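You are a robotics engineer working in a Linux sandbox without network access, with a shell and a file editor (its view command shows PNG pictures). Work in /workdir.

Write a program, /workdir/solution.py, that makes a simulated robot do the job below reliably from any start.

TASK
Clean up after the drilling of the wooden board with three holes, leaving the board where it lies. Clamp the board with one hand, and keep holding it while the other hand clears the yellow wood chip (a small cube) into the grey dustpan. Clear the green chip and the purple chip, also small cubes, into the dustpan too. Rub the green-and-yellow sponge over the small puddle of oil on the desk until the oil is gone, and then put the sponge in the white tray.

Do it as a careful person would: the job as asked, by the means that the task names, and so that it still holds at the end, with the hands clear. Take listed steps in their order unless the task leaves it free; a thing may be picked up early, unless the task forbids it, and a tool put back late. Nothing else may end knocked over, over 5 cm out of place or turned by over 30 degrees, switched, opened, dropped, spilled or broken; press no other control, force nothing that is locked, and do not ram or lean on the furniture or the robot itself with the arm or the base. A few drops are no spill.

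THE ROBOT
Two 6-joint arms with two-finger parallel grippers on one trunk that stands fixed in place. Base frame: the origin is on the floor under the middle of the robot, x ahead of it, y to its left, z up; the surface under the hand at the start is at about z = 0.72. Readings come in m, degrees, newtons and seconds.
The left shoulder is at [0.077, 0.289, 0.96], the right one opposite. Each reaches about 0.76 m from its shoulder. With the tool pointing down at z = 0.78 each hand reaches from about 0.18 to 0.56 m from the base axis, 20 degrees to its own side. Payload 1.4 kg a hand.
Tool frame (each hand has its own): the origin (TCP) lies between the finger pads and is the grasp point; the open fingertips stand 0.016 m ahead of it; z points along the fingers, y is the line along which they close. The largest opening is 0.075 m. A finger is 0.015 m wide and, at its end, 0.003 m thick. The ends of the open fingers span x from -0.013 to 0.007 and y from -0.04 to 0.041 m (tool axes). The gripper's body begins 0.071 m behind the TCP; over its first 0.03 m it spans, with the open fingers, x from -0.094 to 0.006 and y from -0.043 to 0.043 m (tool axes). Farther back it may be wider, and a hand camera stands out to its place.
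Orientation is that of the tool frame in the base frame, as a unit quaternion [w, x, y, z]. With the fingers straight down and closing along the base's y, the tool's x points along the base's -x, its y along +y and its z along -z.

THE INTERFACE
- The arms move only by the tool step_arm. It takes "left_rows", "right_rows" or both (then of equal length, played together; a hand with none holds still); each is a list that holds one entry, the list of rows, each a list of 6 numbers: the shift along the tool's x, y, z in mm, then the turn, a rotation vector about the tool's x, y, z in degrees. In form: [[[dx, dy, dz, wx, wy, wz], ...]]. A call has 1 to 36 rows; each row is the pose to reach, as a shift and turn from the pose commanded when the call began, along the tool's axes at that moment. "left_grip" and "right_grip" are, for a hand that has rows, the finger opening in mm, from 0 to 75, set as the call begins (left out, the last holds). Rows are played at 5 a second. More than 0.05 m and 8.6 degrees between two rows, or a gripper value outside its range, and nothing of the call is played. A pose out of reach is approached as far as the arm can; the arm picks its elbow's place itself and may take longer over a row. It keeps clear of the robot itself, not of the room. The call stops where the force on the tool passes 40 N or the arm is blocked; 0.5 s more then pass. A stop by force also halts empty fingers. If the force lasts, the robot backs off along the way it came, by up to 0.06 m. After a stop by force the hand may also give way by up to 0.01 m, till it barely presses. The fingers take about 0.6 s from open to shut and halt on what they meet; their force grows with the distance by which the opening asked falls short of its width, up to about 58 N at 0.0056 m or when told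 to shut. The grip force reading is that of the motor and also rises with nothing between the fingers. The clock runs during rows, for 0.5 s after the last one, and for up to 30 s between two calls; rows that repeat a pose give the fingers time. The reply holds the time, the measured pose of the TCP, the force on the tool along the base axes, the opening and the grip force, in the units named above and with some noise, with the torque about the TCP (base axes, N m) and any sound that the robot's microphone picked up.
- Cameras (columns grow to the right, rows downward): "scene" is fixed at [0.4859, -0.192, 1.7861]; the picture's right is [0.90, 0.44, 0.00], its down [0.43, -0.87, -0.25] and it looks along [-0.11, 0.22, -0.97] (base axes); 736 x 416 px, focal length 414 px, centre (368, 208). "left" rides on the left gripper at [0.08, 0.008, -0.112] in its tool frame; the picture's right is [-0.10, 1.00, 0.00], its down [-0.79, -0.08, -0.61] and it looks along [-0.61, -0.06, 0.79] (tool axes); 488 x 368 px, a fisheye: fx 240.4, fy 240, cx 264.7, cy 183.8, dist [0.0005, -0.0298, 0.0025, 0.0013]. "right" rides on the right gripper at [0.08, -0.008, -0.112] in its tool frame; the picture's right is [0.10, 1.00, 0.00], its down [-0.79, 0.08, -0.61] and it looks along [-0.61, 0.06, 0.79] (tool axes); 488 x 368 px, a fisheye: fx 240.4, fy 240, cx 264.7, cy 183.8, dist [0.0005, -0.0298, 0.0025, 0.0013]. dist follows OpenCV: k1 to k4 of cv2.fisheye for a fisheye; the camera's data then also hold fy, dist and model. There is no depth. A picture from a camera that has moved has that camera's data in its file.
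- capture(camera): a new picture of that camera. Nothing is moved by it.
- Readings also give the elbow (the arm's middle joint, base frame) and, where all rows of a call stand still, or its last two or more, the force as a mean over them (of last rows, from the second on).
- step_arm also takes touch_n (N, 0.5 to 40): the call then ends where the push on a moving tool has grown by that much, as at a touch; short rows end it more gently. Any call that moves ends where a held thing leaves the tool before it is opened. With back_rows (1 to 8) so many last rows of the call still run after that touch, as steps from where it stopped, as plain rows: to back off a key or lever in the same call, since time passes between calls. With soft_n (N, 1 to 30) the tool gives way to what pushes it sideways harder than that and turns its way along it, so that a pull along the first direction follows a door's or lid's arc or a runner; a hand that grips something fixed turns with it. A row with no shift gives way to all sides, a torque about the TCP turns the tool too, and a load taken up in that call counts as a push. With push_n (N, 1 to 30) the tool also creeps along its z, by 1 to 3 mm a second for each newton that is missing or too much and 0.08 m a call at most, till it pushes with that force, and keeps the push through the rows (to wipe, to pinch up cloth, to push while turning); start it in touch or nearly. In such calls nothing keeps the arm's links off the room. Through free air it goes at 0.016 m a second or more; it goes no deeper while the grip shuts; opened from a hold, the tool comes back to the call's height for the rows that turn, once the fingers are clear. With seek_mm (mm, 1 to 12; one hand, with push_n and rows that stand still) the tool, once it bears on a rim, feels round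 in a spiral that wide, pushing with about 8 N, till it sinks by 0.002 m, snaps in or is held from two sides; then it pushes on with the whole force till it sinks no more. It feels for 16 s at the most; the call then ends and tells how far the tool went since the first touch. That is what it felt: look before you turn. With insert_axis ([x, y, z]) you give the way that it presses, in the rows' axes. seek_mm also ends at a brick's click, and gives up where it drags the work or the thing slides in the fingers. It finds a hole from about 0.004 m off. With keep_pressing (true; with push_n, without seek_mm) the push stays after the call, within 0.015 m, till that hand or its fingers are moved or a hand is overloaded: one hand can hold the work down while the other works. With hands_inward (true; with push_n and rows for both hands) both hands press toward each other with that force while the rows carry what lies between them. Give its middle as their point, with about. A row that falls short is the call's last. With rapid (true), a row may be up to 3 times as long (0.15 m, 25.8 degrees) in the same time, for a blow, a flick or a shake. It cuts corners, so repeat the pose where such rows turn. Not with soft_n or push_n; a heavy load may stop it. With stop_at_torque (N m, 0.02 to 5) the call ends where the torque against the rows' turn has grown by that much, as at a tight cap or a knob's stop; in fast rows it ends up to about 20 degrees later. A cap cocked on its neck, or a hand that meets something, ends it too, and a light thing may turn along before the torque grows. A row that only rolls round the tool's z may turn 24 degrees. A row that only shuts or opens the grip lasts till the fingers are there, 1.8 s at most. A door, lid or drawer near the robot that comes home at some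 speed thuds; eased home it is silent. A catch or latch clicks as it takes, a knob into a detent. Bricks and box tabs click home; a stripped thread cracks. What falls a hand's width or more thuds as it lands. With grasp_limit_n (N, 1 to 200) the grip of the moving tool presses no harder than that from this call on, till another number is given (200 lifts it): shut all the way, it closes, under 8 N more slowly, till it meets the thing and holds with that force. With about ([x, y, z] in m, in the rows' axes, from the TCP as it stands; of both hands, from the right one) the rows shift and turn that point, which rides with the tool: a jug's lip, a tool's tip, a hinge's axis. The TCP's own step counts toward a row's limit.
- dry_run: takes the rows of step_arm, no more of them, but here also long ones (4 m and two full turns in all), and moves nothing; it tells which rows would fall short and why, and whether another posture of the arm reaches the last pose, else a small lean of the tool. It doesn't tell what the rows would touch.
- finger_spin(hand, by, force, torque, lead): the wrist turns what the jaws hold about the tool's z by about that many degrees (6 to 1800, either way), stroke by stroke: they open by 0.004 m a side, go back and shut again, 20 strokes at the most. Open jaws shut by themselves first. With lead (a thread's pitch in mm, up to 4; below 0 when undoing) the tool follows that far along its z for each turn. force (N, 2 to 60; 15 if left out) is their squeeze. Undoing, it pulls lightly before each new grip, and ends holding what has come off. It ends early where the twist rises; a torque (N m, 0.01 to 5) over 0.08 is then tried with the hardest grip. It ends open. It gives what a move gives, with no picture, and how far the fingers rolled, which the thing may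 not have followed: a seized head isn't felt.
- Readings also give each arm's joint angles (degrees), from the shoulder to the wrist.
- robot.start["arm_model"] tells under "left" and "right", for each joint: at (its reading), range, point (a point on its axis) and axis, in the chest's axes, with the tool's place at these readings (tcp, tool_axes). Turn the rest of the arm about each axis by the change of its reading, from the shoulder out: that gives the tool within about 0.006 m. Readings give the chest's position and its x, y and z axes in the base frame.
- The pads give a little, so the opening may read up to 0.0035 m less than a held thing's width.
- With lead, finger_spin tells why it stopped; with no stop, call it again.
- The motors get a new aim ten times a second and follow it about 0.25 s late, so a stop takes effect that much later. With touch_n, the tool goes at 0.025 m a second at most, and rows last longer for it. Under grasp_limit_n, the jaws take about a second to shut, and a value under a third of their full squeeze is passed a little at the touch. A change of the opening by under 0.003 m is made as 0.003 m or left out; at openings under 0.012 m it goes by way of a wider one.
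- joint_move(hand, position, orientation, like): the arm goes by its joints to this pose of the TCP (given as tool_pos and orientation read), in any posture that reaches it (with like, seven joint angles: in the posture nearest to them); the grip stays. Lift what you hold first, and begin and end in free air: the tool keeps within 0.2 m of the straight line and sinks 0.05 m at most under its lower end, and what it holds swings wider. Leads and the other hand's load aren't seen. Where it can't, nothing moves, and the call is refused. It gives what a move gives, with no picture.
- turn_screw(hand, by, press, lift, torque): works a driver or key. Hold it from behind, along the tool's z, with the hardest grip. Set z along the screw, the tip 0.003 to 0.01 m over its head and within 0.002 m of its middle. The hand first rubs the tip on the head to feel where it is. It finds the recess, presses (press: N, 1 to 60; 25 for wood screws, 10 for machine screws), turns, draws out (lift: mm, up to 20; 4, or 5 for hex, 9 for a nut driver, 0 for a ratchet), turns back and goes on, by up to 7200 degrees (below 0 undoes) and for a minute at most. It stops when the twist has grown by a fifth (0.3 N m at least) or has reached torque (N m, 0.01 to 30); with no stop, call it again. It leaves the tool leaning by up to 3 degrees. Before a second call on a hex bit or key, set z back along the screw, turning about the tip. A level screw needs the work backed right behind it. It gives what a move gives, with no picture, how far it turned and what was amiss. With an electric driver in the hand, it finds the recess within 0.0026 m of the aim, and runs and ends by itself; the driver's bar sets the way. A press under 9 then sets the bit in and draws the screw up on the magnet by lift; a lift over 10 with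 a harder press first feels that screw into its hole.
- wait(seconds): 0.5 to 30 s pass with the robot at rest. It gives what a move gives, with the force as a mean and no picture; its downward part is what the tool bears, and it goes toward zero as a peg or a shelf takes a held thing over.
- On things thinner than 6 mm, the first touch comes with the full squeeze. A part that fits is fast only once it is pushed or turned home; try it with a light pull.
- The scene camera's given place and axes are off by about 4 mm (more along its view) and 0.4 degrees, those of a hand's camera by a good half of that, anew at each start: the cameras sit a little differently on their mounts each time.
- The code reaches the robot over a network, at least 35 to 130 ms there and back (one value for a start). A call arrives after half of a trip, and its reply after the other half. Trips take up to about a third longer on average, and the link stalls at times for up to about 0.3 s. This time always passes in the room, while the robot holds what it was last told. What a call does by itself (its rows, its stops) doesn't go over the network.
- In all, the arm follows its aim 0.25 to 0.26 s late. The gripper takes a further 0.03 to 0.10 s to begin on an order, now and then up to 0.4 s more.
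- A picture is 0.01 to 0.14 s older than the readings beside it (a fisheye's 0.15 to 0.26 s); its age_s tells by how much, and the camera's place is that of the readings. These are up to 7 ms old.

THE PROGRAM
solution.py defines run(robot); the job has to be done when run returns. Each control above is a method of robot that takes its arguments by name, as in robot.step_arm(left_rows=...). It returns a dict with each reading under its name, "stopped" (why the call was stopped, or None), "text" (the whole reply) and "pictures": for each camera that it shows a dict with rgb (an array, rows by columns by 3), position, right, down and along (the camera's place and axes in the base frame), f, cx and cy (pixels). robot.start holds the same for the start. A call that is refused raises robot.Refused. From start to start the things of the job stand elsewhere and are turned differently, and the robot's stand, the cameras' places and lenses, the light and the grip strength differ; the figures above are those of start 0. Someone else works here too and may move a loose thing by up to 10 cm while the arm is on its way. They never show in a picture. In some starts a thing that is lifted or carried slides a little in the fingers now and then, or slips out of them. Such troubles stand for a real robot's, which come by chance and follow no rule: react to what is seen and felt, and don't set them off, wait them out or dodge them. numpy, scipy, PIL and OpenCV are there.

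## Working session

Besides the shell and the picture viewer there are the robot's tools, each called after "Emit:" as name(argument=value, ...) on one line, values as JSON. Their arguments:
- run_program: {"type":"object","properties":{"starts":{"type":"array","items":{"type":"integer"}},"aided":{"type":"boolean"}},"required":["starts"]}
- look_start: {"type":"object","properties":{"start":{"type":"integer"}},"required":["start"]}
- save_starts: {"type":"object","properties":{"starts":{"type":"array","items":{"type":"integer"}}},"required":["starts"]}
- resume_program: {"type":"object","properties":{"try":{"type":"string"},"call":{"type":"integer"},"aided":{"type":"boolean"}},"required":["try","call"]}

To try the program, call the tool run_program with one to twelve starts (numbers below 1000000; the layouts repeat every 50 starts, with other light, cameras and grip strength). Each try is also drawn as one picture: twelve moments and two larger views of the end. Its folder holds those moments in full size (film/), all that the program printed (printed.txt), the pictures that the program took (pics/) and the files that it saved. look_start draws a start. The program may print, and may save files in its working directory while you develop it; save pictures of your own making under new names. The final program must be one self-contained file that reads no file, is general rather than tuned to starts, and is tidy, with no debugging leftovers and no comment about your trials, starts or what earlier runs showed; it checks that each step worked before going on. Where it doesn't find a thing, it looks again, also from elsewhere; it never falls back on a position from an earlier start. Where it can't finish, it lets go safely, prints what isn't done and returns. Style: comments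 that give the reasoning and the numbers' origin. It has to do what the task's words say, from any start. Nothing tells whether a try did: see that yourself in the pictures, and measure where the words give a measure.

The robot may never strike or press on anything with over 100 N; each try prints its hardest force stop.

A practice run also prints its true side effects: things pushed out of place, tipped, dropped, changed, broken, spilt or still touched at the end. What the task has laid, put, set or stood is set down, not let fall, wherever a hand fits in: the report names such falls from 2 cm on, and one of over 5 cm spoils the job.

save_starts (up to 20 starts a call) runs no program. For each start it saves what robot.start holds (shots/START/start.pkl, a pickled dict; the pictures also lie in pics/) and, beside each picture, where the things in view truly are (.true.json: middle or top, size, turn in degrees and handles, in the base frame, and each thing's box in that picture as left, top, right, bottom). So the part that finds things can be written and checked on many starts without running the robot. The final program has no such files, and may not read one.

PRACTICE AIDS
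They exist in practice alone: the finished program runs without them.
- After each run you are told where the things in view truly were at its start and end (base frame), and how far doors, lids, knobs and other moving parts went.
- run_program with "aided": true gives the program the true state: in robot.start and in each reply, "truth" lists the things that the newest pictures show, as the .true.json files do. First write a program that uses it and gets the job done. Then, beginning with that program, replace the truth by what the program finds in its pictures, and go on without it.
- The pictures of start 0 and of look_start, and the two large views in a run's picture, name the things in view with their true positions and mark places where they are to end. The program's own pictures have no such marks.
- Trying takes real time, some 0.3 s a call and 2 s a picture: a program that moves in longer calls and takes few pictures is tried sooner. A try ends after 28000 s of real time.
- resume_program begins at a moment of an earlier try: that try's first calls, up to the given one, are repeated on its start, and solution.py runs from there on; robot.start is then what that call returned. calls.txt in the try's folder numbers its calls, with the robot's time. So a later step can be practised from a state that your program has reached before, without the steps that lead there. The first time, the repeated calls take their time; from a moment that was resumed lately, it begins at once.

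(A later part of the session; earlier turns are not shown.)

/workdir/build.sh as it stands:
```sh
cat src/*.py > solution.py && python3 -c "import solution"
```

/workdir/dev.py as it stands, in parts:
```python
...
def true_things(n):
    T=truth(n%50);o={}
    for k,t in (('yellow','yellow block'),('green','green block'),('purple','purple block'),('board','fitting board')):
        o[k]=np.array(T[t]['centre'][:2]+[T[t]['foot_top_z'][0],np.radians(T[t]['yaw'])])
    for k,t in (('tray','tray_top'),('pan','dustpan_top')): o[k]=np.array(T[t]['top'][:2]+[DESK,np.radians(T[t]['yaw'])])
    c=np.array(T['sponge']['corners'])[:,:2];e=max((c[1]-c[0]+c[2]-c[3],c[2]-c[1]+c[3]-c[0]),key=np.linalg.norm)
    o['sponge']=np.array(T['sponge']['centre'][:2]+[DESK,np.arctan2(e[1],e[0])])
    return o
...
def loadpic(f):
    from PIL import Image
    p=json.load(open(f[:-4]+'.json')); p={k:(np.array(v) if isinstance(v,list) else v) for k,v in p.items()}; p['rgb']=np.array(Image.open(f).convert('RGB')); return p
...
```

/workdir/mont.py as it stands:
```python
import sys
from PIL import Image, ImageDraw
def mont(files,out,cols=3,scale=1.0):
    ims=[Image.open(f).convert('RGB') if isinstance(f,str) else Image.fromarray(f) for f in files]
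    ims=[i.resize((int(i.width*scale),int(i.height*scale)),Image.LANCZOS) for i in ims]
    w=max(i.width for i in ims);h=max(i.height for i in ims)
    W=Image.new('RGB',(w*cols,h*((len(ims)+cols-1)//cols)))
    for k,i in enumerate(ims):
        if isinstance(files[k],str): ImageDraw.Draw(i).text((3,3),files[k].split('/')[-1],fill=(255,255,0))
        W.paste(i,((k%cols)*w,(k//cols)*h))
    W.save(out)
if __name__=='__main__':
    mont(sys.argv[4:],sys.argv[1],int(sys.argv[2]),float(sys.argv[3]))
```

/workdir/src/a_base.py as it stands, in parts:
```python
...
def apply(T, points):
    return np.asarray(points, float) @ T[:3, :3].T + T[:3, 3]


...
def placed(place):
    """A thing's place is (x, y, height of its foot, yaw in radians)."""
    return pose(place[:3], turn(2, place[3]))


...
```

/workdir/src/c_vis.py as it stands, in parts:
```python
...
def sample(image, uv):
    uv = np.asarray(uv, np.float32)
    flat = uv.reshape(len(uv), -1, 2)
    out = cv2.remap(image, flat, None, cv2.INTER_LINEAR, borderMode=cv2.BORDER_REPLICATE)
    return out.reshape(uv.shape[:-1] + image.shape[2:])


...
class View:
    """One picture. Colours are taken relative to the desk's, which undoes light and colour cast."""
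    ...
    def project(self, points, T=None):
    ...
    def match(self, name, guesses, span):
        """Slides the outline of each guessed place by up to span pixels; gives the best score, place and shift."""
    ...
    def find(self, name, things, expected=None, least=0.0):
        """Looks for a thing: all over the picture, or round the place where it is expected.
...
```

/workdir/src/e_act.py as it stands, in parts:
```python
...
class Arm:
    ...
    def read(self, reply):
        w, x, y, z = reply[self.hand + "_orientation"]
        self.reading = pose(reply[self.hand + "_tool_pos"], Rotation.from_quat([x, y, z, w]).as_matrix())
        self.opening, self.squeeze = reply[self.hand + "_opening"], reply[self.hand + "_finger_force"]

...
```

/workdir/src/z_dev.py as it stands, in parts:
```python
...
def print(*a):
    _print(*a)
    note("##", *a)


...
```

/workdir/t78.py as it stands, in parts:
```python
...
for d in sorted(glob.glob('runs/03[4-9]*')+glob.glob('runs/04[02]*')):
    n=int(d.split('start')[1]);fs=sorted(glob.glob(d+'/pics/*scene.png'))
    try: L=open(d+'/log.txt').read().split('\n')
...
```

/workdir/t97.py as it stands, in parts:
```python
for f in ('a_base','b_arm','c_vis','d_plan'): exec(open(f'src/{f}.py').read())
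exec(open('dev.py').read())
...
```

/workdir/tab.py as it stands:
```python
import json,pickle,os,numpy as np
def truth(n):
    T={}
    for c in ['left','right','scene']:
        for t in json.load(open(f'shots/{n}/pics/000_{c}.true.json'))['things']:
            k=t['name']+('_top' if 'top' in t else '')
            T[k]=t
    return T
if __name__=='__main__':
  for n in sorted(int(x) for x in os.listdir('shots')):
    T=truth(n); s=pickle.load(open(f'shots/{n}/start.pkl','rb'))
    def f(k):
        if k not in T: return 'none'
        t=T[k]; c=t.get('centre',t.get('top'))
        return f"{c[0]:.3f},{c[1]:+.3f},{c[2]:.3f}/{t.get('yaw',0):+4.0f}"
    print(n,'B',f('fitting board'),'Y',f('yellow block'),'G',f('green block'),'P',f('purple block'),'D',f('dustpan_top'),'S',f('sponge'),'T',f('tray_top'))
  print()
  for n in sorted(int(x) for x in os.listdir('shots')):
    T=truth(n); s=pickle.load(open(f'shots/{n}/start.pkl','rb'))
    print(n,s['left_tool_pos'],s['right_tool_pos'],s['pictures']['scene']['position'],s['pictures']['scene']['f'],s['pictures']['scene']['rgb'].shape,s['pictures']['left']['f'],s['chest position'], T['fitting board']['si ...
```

```bash
cd /workdir; ls runs/066_start1246/pics | grep png | tail -14 | tr '\n' ' '; tail -14 runs/066_start1246/calls.txt | tr '\n' ';'; python mont.py v/m.png 3 0.85 $(ls runs/066_start1246/pics/*right.png | tail -6); cat dev.py | head -40
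```

```text
086_right.png 097_right.png 105_right.png 109_scene.png 111_right.png 114_right.png 122_right.png 134_scene.png 136_right.png 147_scene.png 149_right.png 151_right.png 158_right.png 160_scene.png 118 236.2 s step_arm;119 236.3 s capture;120 239.8 s step_arm;121 239.9 s capture;122 241.9 s step_arm;123 242.0 s capture;124 244.0 s step_arm;125 245.1 s step_arm;126 246.2 s wait;127 247.2 s step_arm;128 249.1 s step_arm;129 249.2 s capture;130 251.8 s step_arm;131 251.9 s capture;import pickle,glob,json,time
from tab import truth
from mont import mont
np.set_printoptions(precision=3,suppress=True,linewidth=170)
def true_things(n):
    T=truth(n%50);o={}
    for k,t in (('yellow','yellow block'),('green','green block'),('purple','purple block'),('board','fitting board')):
        o[k]=np.array(T[t]['centre'][:2]+[T[t]['foot_top_z'][0],np.radians(T[t]['yaw'])])
    for k,t in (('tray','tray_top'),('pan','dustpan_top')): o[k]=np.array(T[t]['top'][:2]+[DESK,np.radians(T[t]['yaw'])])
    c=np.array(T['sponge']['corners'])[:,:2];e=max((c[1]-c[0]+c[2]-c[3],c[2]-c[1]+c[3]-c[0]),key=np.linalg.norm)
    o['sponge']=np.array(T['sponge']['centre'][:2]+[DESK,np.arctan2(e[1],e[0])])
    return o
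def draw(view,T,things,s=1):
    im=cv2.resize(view.rgb,None,fx=s,fy=s,interpolation=cv2.INTER_CUBIC)
    for n,p in things.items():
        E,_=outline(n,p,T[:3,3])
        for a,b in E:
            P=a+np.linspace(0,1,max(2,int(np.linalg.norm(b-a)/0.005)))[:,None]*(b-a)
            for u in view.project(apply(placed(p),P),T): cv2.circle(im,tuple(int(round(v)) for v in (u+0.5)*s-0.5),0 if s<2 else 1,(255,0,0),-1)
    return im
def loadpic(f):
    from PIL import Image
    p=json.load(open(f[:-4]+'.json')); p={k:(np.array(v) if isinstance(v,list) else v) for k,v in p.items()}; p['rgb']=np.array(Image.open(f).convert('RGB')); return p
def read_pose(r,hand):
    w,x,y,z=r[hand+'_orientation']; return pose(r[hand+'_tool_pos'],Rotation.from_quat([x,y,z,w]).as_matrix())
```

View /workdir/v/m.png

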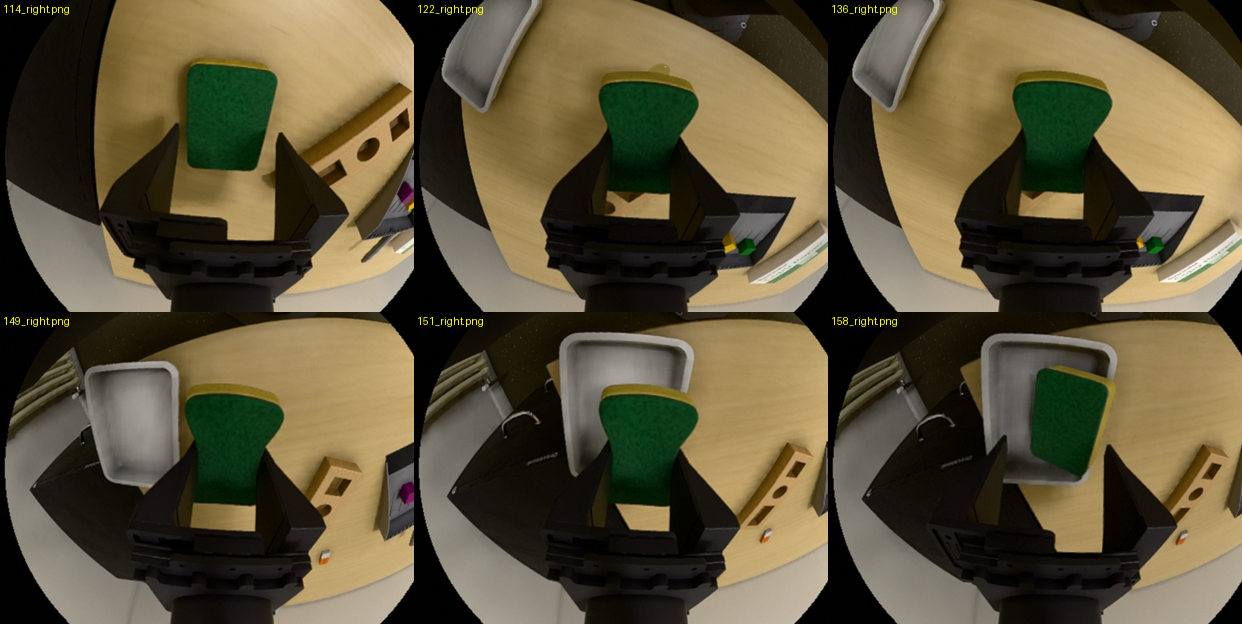

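```bash
cd /workdir; export OMP_NUM_THREADS=1 OPENBLAS_NUM_THREADS=1; cat > t98.py <<'E'
import glob,re,sys,numpy as np
rows=[]
for d in sorted(glob.glob('runs/0[3-6]*_*')):
    try: L=open(d+'/log.txt').read().split('\n')
    except: continue
    i=[k for k,l in enumerate(L) if l.startswith('put') and 'sponge' in l]
    if not i: continue
    L=L[i[-1]:]
    s=[l for l in L if l.startswith('sight tray')]
    sv=[l for l in L if l.startswith('survey')]
    if len(s)!=2 or not sv: continue
    P={k:np.array([x,y,a],float) for k,x,y,z,a in re.findall(r'(spo|tra)\((\S+) (\S+) (\S+) (\S+)\)',sv[0])}
    if len(P)<2: continue
    a=np.radians(P['tra'][2]);R=np.array([[np.cos(a),np.sin(a)],[-np.sin(a),np.cos(a)]])
    off=R@(P['spo']-P['tra'])[:2]*1000
    m=re.match(r'sight tray \[(.*?)\] (\S+) dz (\S+) .* share (\S+)',s[1])
    if not m: rows.append([*off,np.nan,np.nan,np.nan,np.nan,int(d[5:8]),int(d.split('start')[1])]);continue
    e=R@np.array(m.group(1).split(),float)[:2]
    rows.append([*off,*(-e),float(m.group(3)),float(m.group(4)),int(d[5:8]),int(d.split('start')[1])])
A=np.array(rows);np.set_printoptions(precision=2,suppress=True,linewidth=150)
A=A[A[:,6]>=int(sys.argv[1])]
ok=~np.isnan(A[:,2]);print(len(A),ok.sum())
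print('final off rms',A[:,:2].std(0),'resid rms',(A[ok,:2]-A[ok,2:4]).std(0))
print('final off, 2nd look, dz, share');print(A[(np.abs(A[:,:2]).max(1)>10)|(np.abs(A[:,:2]-A[:,2:4]).max(1)>9)|~ok])
E
python t98.py 42; sed -n 1,75p src/c_vis.py | grep -n -i -E "tray|sponge|foam"; grep -n "def tray_spots" -A10 src/d_plan.py; sed -n 1,22p src/d_plan.py
```

```text
77 77
final off rms [6.1  3.85] resid rms [5.39 3.59]
final off, 2nd look, dz, share
[[ -11.24   -1.93   -5.7    -4.09    2.2     0.54   42.    557.  ]
 [  10.17   -1.62    0.96    2.05    0.3     1.     42.    577.  ]
 [  10.64   -1.65    4.34    2.54    0.2     1.     42.    581.  ]
 [  10.55    2.38    0.75    4.75    0.6     0.97   43.    613.  ]
 [ -11.3    -4.17   -6.25   -4.35    2.4     0.54   47.    707.  ]
 [   8.      1.     -3.9     0.1    -0.2     1.     48.    708.  ]
 [ -13.55    1.21   -0.31    2.9     2.2     1.     48.    711.  ]
 [  12.11   -1.16   10.21   -7.      8.8     1.     48.    715.  ]
 [  -3.81   -6.82    5.65   -5.22   -3.3     1.     57.   1124.  ]
 [  10.6    -6.38    4.04   -3.54   -0.1     0.42   58.   1133.  ]
 [  -0.79  -12.02   -7.21    0.67   -0.3     1.     58.   1134.  ]
 [  15.31   -3.94   10.45   -8.99    8.6     0.53   63.    865.  ]
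 [  14.31   -4.01    9.02   -8.59    9.6     1.     63.    915.  ]
 [  -0.78   17.01    0.33   -2.18    1.2     1.     64.    954.  ]
 [ -10.88   -5.07   -5.19   -4.96    1.1     0.54   64.    957.  ]]
9:SPONGE = (0.09, 0.06, 0.032)
10:STANDING = {"sponge on its side": (0.09, 0.032, 0.06), "sponge on its end": (0.06, 0.032, 0.09)}     # as a fall may leave it
11:PAN_FLOOR, TRAY_FLOOR = 0.005, 0.004
41:HULL["sponge"] = np.vstack([rounded(0.092, 0.062, 0.007, z) for z in (0.026, 0.032)])   # its green layer
42:HULL["foam"] = np.vstack([rounded(0.09, 0.06, 0.007, z) for z in (0.006, 0.032)])       # its yellow layer, if it lies upside down
43:HULL["tray"] = rounded(0.169, 0.119, 0.015, 0.032)               # its rim; the walls mirror the wood
48:PATCH.update(board=((0, OBLONG_HOLE, BOARD[2]), 0.0021), sponge=((0, 0, 0.03), 0.0057), foam=((0, 0, 0.025), 0.0065),
49:             tray=((0, 0, 0.02), 0.018), pan=((0, 0, 0.01), 0.038))
50:SYMMETRY = dict({name: 90 for name in CHIPS}, board=360, pan=360, sponge=180, foam=180, tray=180)
52:CONTRAST = dict(yellow=(0.2, 0.85, -1), green=(-1, 0, 0), purple=(0, -1, 0), sponge=(-1.3, 1, 0), foam=(0, 1, -1),
53:                tray=(-0.7, 0, 0.7), pan=(-1, 0, 0.2), board=(0, -1, 0))
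57:ALIKE = dict(yellow=["sponge"], green=["sponge"], sponge=["green"], foam=["yellow"])
370:def tray_spots(place):
371-    x, yaw = grid((0, -0.01, 0.01), np.radians([0, 180, -8, 8, 172, 188]))
372-    return np.c_[apply(placed(place), np.c_[x, 0 * x, 0 * x + TRAY_FLOOR]), place[3] + yaw, np.abs(x) * 20 + np.abs(np.sin(yaw)) * 3]
373-
374-
375-def desk_spots(name, scene, things, puddle):
376-    """Places with bare, dry desk all round them: x, y and a cost for too little of it."""
377-    xy = grid(np.arange(0.3, 0.62, 0.03), np.arange(-0.3, 0.31, 0.03)).T
378-    free = cv2.distanceTransform((scene.bare(things) & scene.wood()).astype(np.uint8), cv2.DIST_L2, 3)
379-    room = sample(free, scene.project(np.c_[xy, np.full(len(xy), DESK)])) * (scene.T[2, 3] - DESK) / scene.f[0]
380-    if puddle is not None:


# ---------------------------------------------------------------- keeping clear

# Each thing as upright boxes: middle x and y, size in x and y, height.
BOXES = {name: [(0, 0, CHIP, CHIP, CHIP)] for name in CHIPS}
BOXES.update({name: [(0, 0, *size)] for name, size in dict(STANDING, board=BOARD, sponge=SPONGE).items()})
BOXES["tray"] = [box for s in (1, -1) for box in ((0.079 * s, 0, 0.011, 0.119, 0.032), (0, 0.056 * s, 0.169, 0.007, 0.032))]
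BOXES["pan"] = [(-0.081, 0, 0.008, 0.245, 0.055), (-0.145, 0, 0.13, 0.035, 0.064)] + [
    (x, y, length, 0.006, top) for y in (-0.121, 0.121)
    for x, length, top in ((-0.04, 0.085, 0.052), (0.033, 0.066, 0.043), (0.099, 0.066, 0.022))]
# In the base frame (x, y, yaw, half sizes, top): the desk; the robot's plate, with the 15 mm that the robot
# keeps off it; its pole, the arms' feet, and a fence on either side, short of the room's wall.
FIXED = [(0, 0, 0, 9, 9, DESK), (0, 0, 0, 0.165, 0.45, 0.9), (0, 0, 0, 0.06, 0.08, 2.0)] + [
    box for s in (1, -1) for box in ((0.06, 0.3 * s, 0, 0.04, 0.04, 1.0), (0, 1.68 * s, 0, 9, 1, 9))]
GUARD = 0.012        # the robot itself halts an arm this near to the other one
MARGIN = 0.025       # between two looks, a hand strays by up to 20 mm
# The room to keep over the desk's things on the way, and how steeply it is gained from a tighter end.
# A leaning hand's camera hangs low and may be tilted 12 mm lower still, so the wider one comes first.
WIDE, NARROW = (0.042, 0.6), (MARGIN, 0.1)
```

```bash
cd /workdir; sh build.sh; grep -n "class View" -A75 src/c_vis.py | head -130
```

```text
112:class View:
113-    """One picture. Colours are taken relative to the desk's, which undoes light and colour cast."""
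114-
115-    def __init__(self, picture, arms=(), error=0.0, mount=None, opening=0.0, desk=None):
116-        self.rgb = np.asarray(picture["rgb"])
117-        self.T = shifted(camera_pose(picture), error)
118-        self.f = np.array([picture["f"], picture.get("fy", picture["f"])], float)
119-        self.c = np.array([picture["cx"], picture["cy"]], float)
120-        self.k = np.array(picture["dist"], float) if picture.get("model") == "fisheye" else None
121-        self.tool = None if mount is None else self.T @ inv(mount)
122-        self.doubt = 10 if mount is None else 54                 # px; a hand is off by up to 6 degrees and 25 mm
123-        self.covered = True                   # whether the yellow chip may lie on the board's square hole
124-        image = cv2.GaussianBlur(self.rgb.astype(np.float32), (0, 0), 0.8) + 2
125-        self.open = np.zeros(image.shape[:2], np.float32)        # 1 where the desk can be seen
126-        self.open[3:-3, 3:-3] = 1
127-        for *middle, radius in arms:
128-            ahead = apply(inv(self.T), middle)[2]
129-            if ahead > 2 * radius:
130-                cv2.circle(self.open, self.project(middle).round().astype(int), int(self.f[0] * (radius + 0.006) / ahead), 0, -1)
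131-        if mount is not None:
132-            self.open[self.own_hand(mount, opening) > 0] = 0
133-            v, u = np.indices(self.open.shape)
134-            self.open[np.hypot(u - self.c[0], v - self.c[1]) > 1.04 * self.f[0]] = 0      # beyond the lens's circle
135-        if desk is None:                      # a camera's first picture shows more wood on the desk than anything else
136-            uv = self.project(grid(np.arange(0.3, 0.9, 0.02), np.arange(-0.3, 0.4, 0.02), [DESK]).T)
137-            colours = sample(image, uv)[sample(self.open, uv) == 1]
138-            desk = np.median(colours[colours[:, 1] > 0.6 * np.percentile(colours[:, 1], 75)], 0)
139-        r, g, b = np.moveaxis(image / desk, -1, 0)
140-        wood = (self.open > 0) & (g > 0.5) & (r > 0.8 * b) & (r < 1.75 * b) & (r > 0.78 * g) & (r < 1.26 * g)
141-        self.desk = np.median(image[wood], 0) if wood.any() else desk
142-        self.image = image / self.desk
143-        logs = np.log(self.image + 0.02)
144-        self.light = logs[..., 1]
145-        self.red, self.blue = logs[..., 0] - self.light, logs[..., 2] - self.light
146-        self.tint = self.blue + 1.2 * self.red                   # low on oil, but not in shade, which also reddens
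147-        self.pale = self.blue > 0.2 + 0.35 * np.clip(self.light, 0, 0.35)     # more so than the desk's sheen
148-
149-    def correct(self, tilt):
150-        """Takes over the hand's true tilt as a look from nearby has shown it."""
151-        true = pose(self.tool[:3, 3], tilt @ self.tool[:3, :3])
152-        self.T, self.tool, self.doubt = true @ inv(self.tool) @ self.T, true, 24
153-
154-    def project(self, points, T=None):
155-        T = self.T if T is None else T
156-        X = (np.asarray(points, float) - T[:3, 3]) @ T[:3, :3]
157-        if self.k is None:
158-            return X[..., :2] / X[..., 2:] * self.f + self.c
159-        r = np.maximum(np.hypot(X[..., 0], X[..., 1]), 1e-9)
160-        angle = np.minimum(np.arctan2(r, X[..., 2]), 1.8)        # the lens model folds back farther out
161-        return X[..., :2] * (angle * self.stretch(angle) / r)[..., None] * self.f + self.c
162-
163-    def stretch(self, angle):
164-        return np.polyval(np.r_[self.k[::-1], 1], angle ** 2)
165-
166-    def on_plane(self, uv, z):
167-        """Where the rays of these pixels meet the level z (far off, for rays that don't)."""
168-        m = (np.asarray(uv, float) - self.c) / self.f
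169-        ahead = np.ones_like(m[..., :1])
170-        if self.k is not None:
171-            angle = bent = np.maximum(np.linalg.norm(m, axis=-1, keepdims=True), 1e-9)
172-            for _ in range(8):
173-                angle = bent / self.stretch(angle)
174-            m, ahead = m * np.sin(angle) / bent, np.cos(angle)
175-        d = np.concatenate([m, ahead], -1) @ self.T[:3, :3].T
176-        return self.T[:3, 3] + d * (z - self.T[2, 3]) / np.minimum(d[..., 2:], -1e-3)
177-
178-    def own_hand(self, mount, opening):
179-        """The pixels that the camera's own gripper covers."""
180-        finger = np.array([[0.008, 0, 0.017], [-0.012, 0, 0.017], [0.008, 0.004, 0.017], [0.008, 0.025, -0.055],
181-                           [0.008, 0.025, -0.066], [0.008, 0, -0.066], [-0.094, 0, -0.06]]) + [0, opening / 2, 0]
182-        body = grid((0.009, -0.094), (-0.055, 0.055), (-0.062, -0.2)).T
183-        mask = np.zeros(self.rgb.shape[:2], np.uint8)
184-        for V in (finger, finger * [1, -1, 1], body):
185-            dense = np.linspace(V[:, None], V[None], 5).reshape(-1, 3)
186-            cv2.fillConvexPoly(mask, cv2.convexHull(self.project(dense, mount).round().astype(np.int32)), 1)
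187-        return cv2.dilate(mask, np.ones((9, 9), np.uint8))
```

Emit:
run_program(starts=[1246,1231])

```text
start 1246: the program ran to its end; ended at 252 s after 135 calls; force stops 0; side effects: none; picture: runs/067_start1246/film.png
truly, at the start (base frame, m): fitting board middle [0.493, -0.141, 0.733], turned -116.0 degrees; yellow block middle [0.43, -0.111, 0.761], turned -71.0 degrees; dustpan top [0.518, 0.132, 0.725], turned -168.0 degrees; green block middle [0.218, -0.019, 0.735], turned -175.0 degrees; purple block middle [0.631, -0.056, 0.735], turned 121.0 degrees; sponge middle [0.513, -0.292, 0.736]; tray top [0.281, -0.357, 0.724], turned 159.0 degrees; dustpan middle [0.555, 0.14, 0.752], turned -168.0 degrees; sorting tray middle [0.281, -0.357, 0.736], turned 159.0 degrees
truly, at the end (base frame, m): fitting board middle [0.492, -0.141, 0.733], turned -116.0 degrees; yellow block middle [0.52, 0.139, 0.739], turned 61.0 degrees; dustpan top [0.519, 0.136, 0.725], turned -168.0 degrees; green block middle [0.481, 0.175, 0.739], turned 45.0 degrees; purple block middle [0.503, 0.073, 0.739], turned 87.0 degrees; sponge middle [0.288, -0.325, 0.754]; tray top [0.282, -0.35, 0.724], turned 158.0 degrees; sorting tray middle [0.282, -0.35, 0.736], turned 158.0 degrees; USB cable middle [0.261, 0.61, 0.722]; ream of paper middle [0.57, 0.52, 0.746], turned 170.0 degrees
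truly, parts that move: top black filing cabinet drawer slides from 0 (shut) to 415 (open) mm: 0 at the start, 0 to 0 on the way, 0 at the end
The job is done.

start 1231: the program ran to its end; ended at 237 s after 123 calls; force stops 0; side effects: none; picture: runs/067_start1231/film.png
truly, at the start (base frame, m): fitting board middle [0.583, -0.143, 0.733], turned -79.0 degrees; yellow block middle [0.514, -0.157, 0.761], turned -34.0 degrees; dustpan top [0.547, 0.227, 0.725], turned -165.0 degrees; green block middle [0.346, -0.003, 0.735], turned -7.0 degrees; purple block middle [0.599, -0.035, 0.735], turned 79.0 degrees; sponge middle [0.548, -0.273, 0.736]; tray top [0.393, -0.274, 0.724], turned -103.0 degrees; sorting tray middle [0.393, -0.274, 0.736], turned -103.0 degrees; dustpan middle [0.584, 0.237, 0.752], turned -165.0 degrees
truly, at the end (base frame, m): fitting board middle [0.581, -0.142, 0.733], turned -82.0 degrees; yellow block middle [0.548, 0.234, 0.739], turned -61.0 degrees; dustpan top [0.547, 0.227, 0.725], turned -165.0 degrees; green block middle [0.578, 0.198, 0.739], turned 30.0 degrees; purple block middle [0.53, 0.294, 0.739], turned 15.0 degrees; sponge middle [0.392, -0.266, 0.74]; tray top [0.393, -0.274, 0.724], turned -103.0 degrees; USB cable middle [0.361, 0.66, 0.722]; sorting tray middle [0.393, -0.274, 0.736], turned -103.0 degrees; dustpan middle [0.584, 0.237, 0.752], turned -165.0 degrees
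The job is done.
```

```bash
cd /workdir; export OMP_NUM_THREADS=1 OPENBLAS_NUM_THREADS=1; awk '/^put right sponge/{f=1} f' runs/067_start1246/log.txt | cut -c1-230; grep -E "^bearings|^arrived sponge" runs/067_start1246/log.txt; grep -n "    def fit" -A42 src/c_vis.py; python mont.py v/m.png 3 0.85 $(ls runs/066_start1231/pics/*right.png | tail -3) $(ls runs/064_start954/pics/*right.png | tail -3)
```

```text
put right sponge
  [124] 239.5 r n12 at [ 0.296 -0.242  0.824] e [-1.3  1.2  1.2] 0.3 F [ 1.  1. -1.] o 44.3 g 6.2  
  [125] capture right
sight tray [ -1.8 -10.2   0. ] -0.1 dz 8.8 tilt [-0.7  5.3] share 0.65
  [126] 241.6 r n6 at [ 0.29  -0.348  0.823] e [ 0.4 -0.8  0.4] 0.4 F [-1.  1.  3.] o 44.3 g 5.8  
  [127] capture right
sight tray [ -3.7 -20.4   0. ] -0.1 dz 1.3 tilt [1.1 1.2] share 1.00
  [128] 243.6 r n6 at [ 0.29  -0.346  0.76 ] e [ 0.1  0.9 -0.2] 0.3 F [ 0. -0.  2.] o 44.3 g 6.1  
  [129] 245.2 r n9 at [ 0.288 -0.346  0.756]  F [-1. -0.  2.] o 44.3 g 5.9 ['push_n'] 
TEXT right_joint angles: [-14.0, 15.3, 0.0, 146.0, 8.9, 88.5, 7.1] | right hand out of reach, approached as far as the arm can: row 5 (row 5: the arm would meet the robot's body; short by 0.0 m and 0.0 degrees)
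  [131] 247.2 r n1 at [ 0.287 -0.346  0.755]  F [-2.  0.  2.] o 75.0 g 0.0 ['grasp_limit_n'] 
  [132] 249.2 r n6 at [ 0.29  -0.347  0.823] e [ 0.7 -0.1  0.2] 0.3 F [ 0.  1. -2.] o 75.0 g 0.0  
  [133] capture right
sight sponge [9.4 9.6 0. ] 0.3 dz -5.7 tilt [-0.   1.7] share 0.55
  [134] 251.9 r n9 at [ 0.279 -0.471  0.979] e [-1.   0.5  0. ] 0.5 F [-3.  4. -3.] o 75.0 g 0.0  
  [135] capture scene
survey boa(0.500 -0.135 0.720 245) pan(0.526 0.142 0.720 192) tra(0.295 -0.341 0.720 158) yel(0.529 0.143 0.725 67) gre(0.490 0.178 0.725 -136) pur(0.512 0.079 0.725 -5) spo(0.295 -0.339 0.724 -21) unseen set() oil [ 0.31008658 -0
## The job is done.
arrived sponge error [ 7.  4. -1.]
bearings True [ 15. -26. -11.]
bearings True [ 15. -27. -10.]
291:    def fit(self, name, place, shift):
292-        """Fits the thing's place to its edges. A hand's true height and tilt differ from the readings
293-        by some mm and degrees, so they are fitted too. Gives the share of the outline that fits,
294-        the place, and the true pose of the camera."""
295-        pivot = (self.T if self.tool is None else self.tool)[:3, 3]
296-        spread = np.r_[0.05, 0.05, 0.5, (0.009, 0.045, 0.045) if self.tool is not None else (1e-6,) * 3]
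297-
298-        def unpack(x):
299-            R = Rotation.from_rotvec([x[4], x[5], 0]).as_matrix()
300-            camera = pose(pivot + R @ (self.T[:3, 3] - pivot) + x[3] * UP, R @ self.T[:3, :3])
301-            return place + [x[0], x[1], 0, x[2]], camera
302-
303-        def miss(x):
304-            at, camera = unpack(x)
305-            return ((self.project(apply(placed(at), P), camera) - uv) * N).sum(1)
306-
307-        def solve(x, weight, outlier):
308-            for _ in range(3):
309-                r = miss(x)
310-                J = np.stack([(miss(x + e) - r) / 1e-5 for e in np.eye(6) * 1e-5], 1)
311-                w = weight / (1 + (r / outlier) ** 2) ** 2 / 1.5 ** 2              # edges are good to 1.5 px
312-                x = x - np.linalg.solve(J.T @ (J * w[:, None]) + np.diag(spread ** -2.0), J.T @ (w * r) + x / spread ** 2)
313-            return x
314-
315-        P, uv, N = self.edge_samples(name, place)
316-        uv = uv + shift
317-        x = solve(np.zeros(6), 0.1 * sample(self.open, uv) + 0.01, np.inf)         # first the outline as it was matched
318-        for reach in (10, 8, 6, 4, 2.5, 2.5) if self.tool is not None else (3, 2.5, 2):
319-            P, uv, N, weight, seen = self.edges_near(name, *unpack(x), reach)
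320-            x = solve(x, weight, 0.35 * reach)
321-        share = (weight * (np.abs(miss(x)) < 1.3)).sum() / max(seen.sum(), 0.4 * len(seen))
322-        return (share, *unpack(x))
323-
324-    def find(self, name, things, expected=None, least=0.0):
325-        """Looks for a thing: all over the picture, or round the place where it is expected.
326-        Gives its place, the camera's true pose and a rating, or None. A find rates up to 2.5, a little more
327-        where expected, and has to rate least."""
328-        anchor = np.array(PATCH[name][0])
329-        self.covered = "yellow" not in things or things["yellow"][2] == DESK + BOARD[2]
330-        found = []
331-
332-        def judge(score, place, shift, trust=0.0):
333-            if score > 0.45:
```

View /workdir/v/m.png

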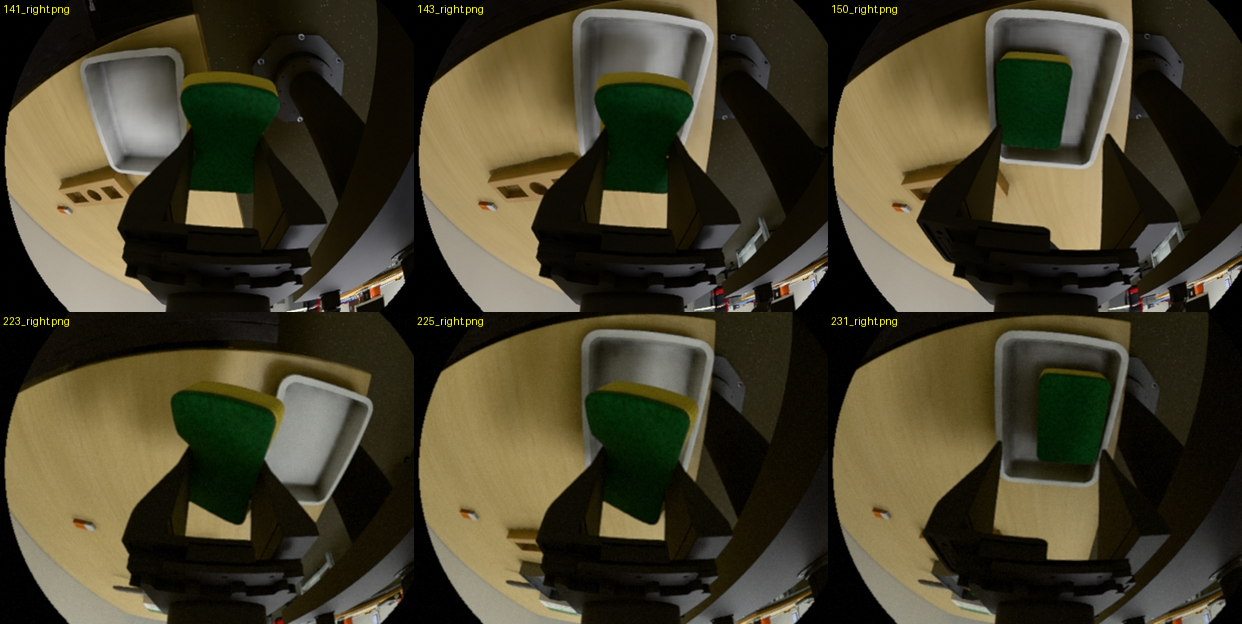

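```bash
cd /workdir; grep -n "^Stance" -B6 -A4 src/d_plan.py; grep -n "^def stances" -A28 src/d_plan.py; grep -n "^def topplings" -A22 src/d_plan.py; grep -n "^def rounded" -A8 src/c_vis.py; grep -n "^def sample" -A8 src/c_vis.py; grep -n "^def surface" -A14 src/c_vis.py; grep -n "^def hand_balls" -A22 src/d_plan.py; grep -n "^YAWS\|^HOVER\|^LEANS" src/*.py
```

```text
121-
122-# ---------------------------------------------------------------- choosing how to take and put
123-# Every way of doing a thing gets a cost that stands for its risk: 0 is easy, 1 is worth a detour.
124-
125-# way leads from T up to the hover; the fingers come with the one opening and close to shut.
126-# With draw, the thing isn't lifted but only moved like that along the desk.
127:Stance = collections.namedtuple("Stance", "cost T way opening balls draw shut", defaults=[None] * 5 + [0.0])
128-ACROSS, BY_CORNER = 0.044, 0.026              # the openings at which the sponge is held with about 6 N
129-FACES, SKEWS = range(0, 360, 90), (-15, -8, 0, 8, 15)      # in degrees, from which to come at a chip
130-HOVER = 0.05
131-EYE = np.array([0.08, 0, -0.112])             # the camera's place in the tool's frame
143:def stances(arm, T, cost, opening, boxes, ways, load=None, tip_boxes=None, most=500):
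144-    """The tool poses T that the hand can take and back away from by one of the ways, cheapest first."""
145-    T, cost = np.concatenate([T] * len(ways)), np.concatenate([cost + 0.1 * i for i in range(len(ways))])
146-    way = np.concatenate([np.broadcast_to(way, (len(T) // len(ways), 3)) for way in ways])
147-    q = joints(arm, np.stack([T, shifted(T, way)], 1))
148-    cost = cost + strain(q).max(1)
149-    order = np.flatnonzero(slack(q).min(1) > 0)
150-    order = order[np.argsort(cost[order])]
151-    tool_balls = hand_balls(arm, opening)
152-    fingers = 2 * len(FINGER)
153-    found = []
154-    for chunk in np.array_split(order, len(order) // 200 + 1):
155-        if len(chunk) == 0 or len(found) >= most and sorted(s.cost for s in found)[most - 1] < cost[chunk[0]]:
156-            break
157-        balls = arm_balls(arm, q[chunk], tool_balls)
158-        room = distances(balls[:, 0, :-len(LINKS[0])], boxes)
159-        if tip_boxes is not None:
160-            room[:, :fingers] = distances(balls[:, 0, :fingers], tip_boxes)
161-        # A hand steered by its camera is right to 5 mm at the fingertips and to 4 degrees.
162-        wanted = 0.005 + 0.07 * np.linalg.norm(balls[:, 0, :room.shape[1], :3] - T[chunk, None, :3, 3], axis=-1)
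163-        sure = (room / wanted).min(1)
164-        high = distances(balls[:, 1, :-len(LINKS[0])], boxes).min(1)
165-        total = cost[chunk] + 3 * short_of(high, MARGIN)
166-        if load is None:
167-            eye = carried(shifted(T[chunk], way[chunk] / 2), np.r_[EYE, 0][None])
168-            sight = eye + (carried(T[chunk], np.array([[0, 0, 0.01, 0]])) - eye) * np.linspace(0.2, 0.8, 7)[:, None]
169-            total += 4 * short_of(distances(sight, (tip_boxes or boxes)[1:]).min(1), 0.018)      # something may hide the thing
170-        else:
171-            sure = np.minimum(sure, distances(carried(T[chunk], load), boxes[1:]).min(1) / 0.012)
263:def topplings(arm, name, place, boxes):
264-    """Ways to tip a standing sponge over, towards the hand's camera or aside, and best towards the middle of the desk. The fingertips
265-    come down behind it, to 18 mm under its top, and go on till 25 mm past its middle: 10 mm more than it takes."""
266-    height, found = STANDING[name][2], []
267-    for way in np.outer((1, -1), placed(place)[:3, 1]):
268-        heading, lean, gap = grid(range(-90, 91, 30), range(0, 51, 10), (0.035, 0.05, 0.065))
269-        R = tool_rot(np.degrees(np.arctan2(-way[1], -way[0])) + heading, lean)
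270-        T = pose(place[:3] + (height - 0.018) * UP - gap[:, None] * way - R @ [0, 0, 0.016], R)
271-        fallen = np.r_[place[:3] + (SPONGE[2] + height) / 2 * way + 0.01 * UP, 0.045]
272-        cost = 20 * np.linalg.norm(fallen[:2] - MIDDLE) + 2 * short_of(distances(fallen, boxes[1:]), 0.02) + (heading / 90) ** 2 + 20 * gap
273-        for stance in stances(arm, T, cost, 0.03, boxes + boxes_of({name: place}), [HOVER * UP]):
274-            move = pose(way * (0.025 + way @ (place[:3] - apply(stance.T, [0, 0, 0.016]))), np.eye(3))
275-            found.append(stance._replace(cost=stance.cost + strain(joints(arm, move @ stance.T)), draw=move, shut=0.03))
276-    return found
277-
278-
279-def pinches():
280-    """Where the board can be pinched without being turned by it: the middle, the direction out of the hole (degrees
281-    in the board's frame), the width there, by how much the hand may be canted outward, and a cost. Canted outward
282-    at a long side, it would roll the board onto that edge. A finger is 24 mm wide at the board's top and wider
283-    above; only the long hole's length lets it sink deeper."""
284-    sides = ((1, 0), (-1, 180))
285-    found = [((0.0245 * s, y), out, 0.015, (-30, 0), 0.0) for s, out in sides for y in (0.045, 0.054, 0.063)]      # the long hole's sides
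19:def rounded(x, y, r, z):
20-    a = np.radians([0, 45, 90])
21-    quarter = np.c_[x / 2 - r + r * np.cos(a), y / 2 - r + r * np.sin(a), [z] * 3]
22-    return np.vstack([quarter * [i, j, 1] for i in (1, -1) for j in (1, -1)])
23-
24-
25-def ring(points):
26-    return np.stack([points, np.roll(points, -1, 0)], 1)
27-
90:def sample(image, uv):
91-    uv = np.asarray(uv, np.float32)
92-    flat = uv.reshape(len(uv), -1, 2)
93-    out = cv2.remap(image, flat, None, cv2.INTER_LINEAR, borderMode=cv2.BORDER_REPLICATE)
94-    return out.reshape(uv.shape[:-1] + image.shape[2:])
95-
96-
97-def contours(mask, least):
98-    """The outlines of those patches that are at least so many pixels thick."""
76:def surface(things, name, xy):
77-    """Height of what the named thing rests on at xy."""
78-    for base, low, high, top in (("board", (-0.032, -0.1), (0.032, 0.1), BOARD[2]),
79-                                 ("pan", (-0.08, -0.12), (0.1, 0.12), PAN_FLOOR),
80-                                 ("tray", (-0.073, -0.048), (0.073, 0.048), TRAY_FLOOR)):
81-        if name not in ("board", "pan", "tray") and base in things:
82-            p = apply(inv(placed(things[base])), [xy[0], xy[1], 0])[:2]
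83-            if within(p, (low, high)):
84-                return DESK + top
85-    return DESK
86-
87-
88-# ---------------------------------------------------------------- seeing
89-
90-def sample(image, uv):
src/d_plan.py:130:HOVER = 0.05
src/d_plan.py:361:YAWS = np.radians(range(0, 360, 15))
```

```bash
cd /workdir; export OMP_NUM_THREADS=1 OPENBLAS_NUM_THREADS=1; cat > t99.py <<'E'
import sys,glob
for f in ('a_base','b_arm','c_vis','d_plan'): exec(open(f'src/{f}.py').read())
exec(open('dev.py').read())
out=[]
for d in sorted(glob.glob('runs/0[4-6]*_*')):
    n=int(d.split('start')[1]);fs=sorted(glob.glob(d+'/pics/*scene.png'))
    try:
        if 'The job is done' not in open(d+'/printed.txt').read(): continue
    except: continue
    v=View(loadpic(fs[-1]));th=true_things(n)
    f=v.find('tray',{},th['tray'])
    if not f: print(d,'no tray');continue
    s=v.find('sponge',{'tray':f[0]},f[0]+[0,0,0.004,0])
    out.append((d,fs[-1],f[0],f[2],s and s[0],s and s[2]))
pickle.dump(out,open('rim.pkl','wb'));print(len(out))
print(sorted((round(o[5] or 0,2),o[0][5:]) for o in out)[:10]);print(sorted((round(o[3],2),o[0][5:]) for o in out)[:10])
E
python t99.py
```

```text
153
[(np.float64(1.76), '067_start1246'), (np.float64(1.77), '066_start1246'), (np.float64(2.45), '050_start819'), (np.float64(2.47), '057_start1125'), (np.float64(2.54), '048_start705'), (np.float64(2.62), '047_start731'), (np.float64(2.63), '049_start805'), (np.float64(2.63), '064_start954'), (np.float64(2.64), '060_start839'), (np.float64(2.64), '060_start840')]
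[(np.float64(2.3), '067_start1246'), (np.float64(2.31), '066_start1246'), (np.float64(2.48), '060_start845'), (np.float64(2.51), '049_start808'), (np.float64(2.53), '061_start923'), (np.float64(2.54), '042_start552'), (np.float64(2.54), '048_start701'), (np.float64(2.54), '066_start1202'), (np.float64(2.55), '040_start504'), (np.float64(2.56), '050_start819')]
```

```bash
cd /workdir; export OMP_NUM_THREADS=1 OPENBLAS_NUM_THREADS=1; cat > t100.py <<'E'
import sys,glob
for f in ('a_base','b_arm','c_vis','d_plan'): exec(open(f'src/{f}.py').read())
exec(open('dev.py').read())
res=[];ims=[]
for d,f,tray,*_ in pickle.load(open('rim.pkl','rb')):
    v=View(loadpic(f))
    pts=np.array([[x,s*0.056,0.032] for s in (1,-1) for x in np.arange(-0.07,0.071,0.005)]+[[s*0.08,y,0.032] for s in (1,-1) for y in np.arange(-0.045,0.046,0.005)])
    nrm=np.where(np.abs(pts[:,1:2])>0.05,[0,1,0],[1,0,0])
    P=pts[:,None]+np.array([-0.002,0,0.002])[:,None]*nrm[:,None]
    uv=v.project(apply(placed(tray),P))
    b=sample(v.blue.astype(np.float32),uv).max(1); r=sample(v.red.astype(np.float32),uv).max(1); l=sample(v.light.astype(np.float32),uv).max(1)
    pale=sample(v.pale.astype(np.float32),uv).max(1)
    res.append((np.sort(b)[3].round(2),(pale<0.5).sum(),(b<0.1).sum(),(b<0).sum(),np.sort(l)[3].round(2),np.median(b).round(2),d[5:]))
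    if '1246' in d or '1231' in d or '954' in d:
        u,w=v.project(tray[:3]).astype(int);ims.append(cv2.resize(v.rgb[w-45:w+45,u-50:u+50],None,fx=2.5,fy=2.5,interpolation=cv2.INTER_CUBIC))
for r in sorted(res)[:10]: print(*r)
mont(ims,'v/m.png',5,1)
E
python t100.py
```

```text
-0.13 18 18 16 -0.14 0.37 067_start1246
-0.07 19 17 14 -0.15 0.37 066_start1246
0.3 0 0 0 -0.16 0.33 040_start504
0.3 0 0 0 -0.07 0.35 049_start806
0.3 0 0 0 0.01 0.34 040_start505
0.3 0 0 0 0.05 0.34 049_start810
0.3 0 0 0 0.09 0.32 057_start1126
0.3 0 0 0 0.14 0.34 046_start677
0.31 0 0 0 -0.29 0.34 063_start859
0.31 0 0 0 -0.07 0.35 064_start956
```

View /workdir/v/m.png

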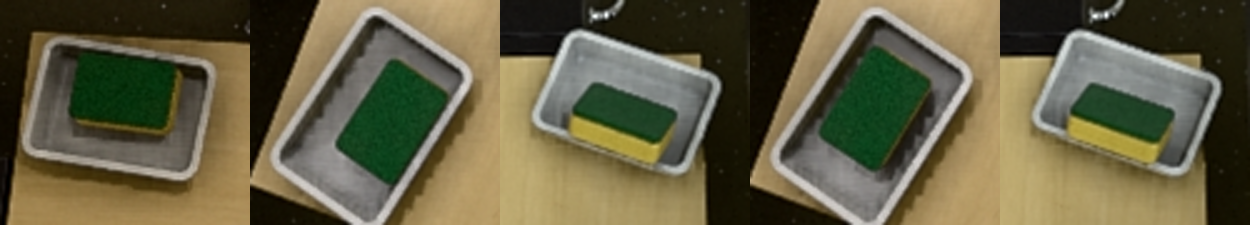

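```bash
cd /workdir; sed -n '189,222p' src/c_vis.py; sed -n '171,180p' src/d_plan.py; grep -n "def hand_balls" -B12 -A10 src/b_arm.py src/d_plan.py | cut -d- -f3- | head -40; cat devsrc/stand.py | head -40
```

```text
    def finger_offset(self, mount, opening):
        """How far the black fingers show beside their given place, along their line of closing.
        Their sloping inner edges tell, where the desk behind them is bright."""
        shifts = np.arange(-0.007, 0.007, 0.0002)[:, None, None] * [0, 1, 0]
        found = []
        for side in (1, -1):
            edge = np.linspace([-0.008, side * opening / 2, 0.012], [-0.032, side * opening / 2, -0.02], 20) + shifts
            behind, finger = (sample(self.image, self.project(edge + [0, side * d, 0], mount))[..., 1] for d in (-0.001, 0.001))
            step = np.clip(behind - finger, 0, 1).mean(1)
            if step.max() > 0.15:
                found.append(shifts[step.argmax(), 0])
        return np.mean(found or [np.zeros(3)], 0)

    def colour(self, name):
        """The pixels that have the thing's colour. The limits lie about halfway to the desk's."""
        light, red, blue = self.light, self.red, self.blue
        if name == "purple":
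            return (red > 0.45) & (blue > 0.6) & (light + red > -1.7)
        if name in ("green", "sponge"):
            return (red < -0.5) & (light > -1.9)
        if name == "yellow":                  # in the shade, lit by the desk, wood is nearly as yellow
            return (blue < -0.8 + np.clip(1.75 * light, -0.7, 0)) & (np.abs(red - 0.1) < 0.22) & (light > -1.3)
        if name == "foam":
            return (self.tint < -0.3 + 0.6 * np.minimum(light, 0)) & (np.abs(red) < 0.25) & (light > -1.3)
        if name in STANDING:
            return self.colour("sponge") | self.colour("foam")
        if name == "board":                   # a hole: wood, darker than all within a hole's width
            width = int(0.05 * self.f[0] / (self.T[2, 3] - DESK)) | 1
            around = cv2.morphologyEx(light, cv2.MORPH_CLOSE, cv2.getStructuringElement(cv2.MORPH_ELLIPSE, (width, width)))
            return (light < around - 0.2) & (blue < 0.15) & (red > 0)
        return self.pale & (red < 0) & (light > -0.9)            # the pan's and the tray's grey

    def patches(self, name):
        """Middles of the patches of colour that are about the thing's size."""
            sure = np.minimum(sure, distances(carried(T[chunk], load), boxes[1:]).min(1) / 0.012)
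        total += 5 * short_of(sure, 1.3)
        found += [Stance(total[k], T[i], way[i], opening, balls[k].reshape(-1, 4))
                  for k, i in enumerate(chunk) if sure[k] > 0.15 and high[k] > 0.008]
    return sorted(found, key=lambda s: s.cost)[:most]


def crowding(gap):
    """The cost of two arms this near to each other; each is steered some mm off its plan."""
    return np.where(gap > GUARD + 0.005, 6 * short_of(gap - GUARD, 0.05), np.inf)


def carried(T, balls):
    """Balls given in the frames T, in the base frame."""
    P = balls[:, :3] @ np.swapaxes(T[..., :3, :3], -1, -2) + T[..., None, :3, 3]
    return np.concatenate([P, np.broadcast_to(balls[:, 3:], P.shape[:-1] + (1,))], -1)


def moved_by(balls, shift):
    return balls + np.insert(shift, 3, 0, axis=-1)


src/b_arm.py:92:def hand_balls(arm, opening):
    finger = FINGER + [0, opening / 2, 0, 0]
    return np.vstack([finger, finger * [1, -1, 1, 1], BODY, [0.087, 0.008 * arm.side, -0.121, 0.017]])


def arm_balls(arm, q, tool_balls):
    parts = [carried(T, balls) for T, balls in zip(frames(arm, q), LINKS + (tool_balls,))]
    return np.concatenate(parts[::-1], -2)


def gaps(A, B):


# ---- DEV ONLY: stands the sponge up, then lets the program go on
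def run(robot):
    job = Job(_Robot(robot))
    rng = np.random.default_rng(int(np.asarray(robot.start["pictures"]["scene"]["rgb"]).sum()))
    job.attempt(job.survey)
    job.attempt(job.sponge_in_hand)
    arm = job.carrier("sponge")
    job.survey()
    end = rng.random() < 0.5
    spots = desk_spots("sponge", job.scene, job.things, job.puddle)
    x, y, yaw, s = grid(range(len(spots)), [0], YAWS, (1, -1))
    Rs = turn(2, yaw) @ turn(1 if end else 0, s * np.radians(80 if end else 60))
    P = np.c_[spots[x.astype(int), :2], 0 * x + DESK + (0.058 if end else 0.07)]
    T = pose(P - Rs @ [0, 0, 0.016], Rs) @ inv(arm.hold)
    o = stances(arm, T, spots[x.astype(int), 2] + 2 * rng.random(len(x)), 0.075, job.boxes(), [0.07 * UP], load_balls("sponge", arm.hold))
    print("STAND", "end" if end else "side", len(o))
    job.travel(arm, hover_of(o[0])); arm.hover = hover_of(o[0])
    arm.lower(o[0].T, 0.008)
    arm.grip(0.075); arm.load = None; arm.back_away()
    def first():
        job.wipe = lambda: None
        if not job.setbacks:
            raise Setback("dropped")
        job.stow_sponge()
    job.attempt(first)
    job.attempt(job.free_hands)
    print(job.undone()[3:])
```

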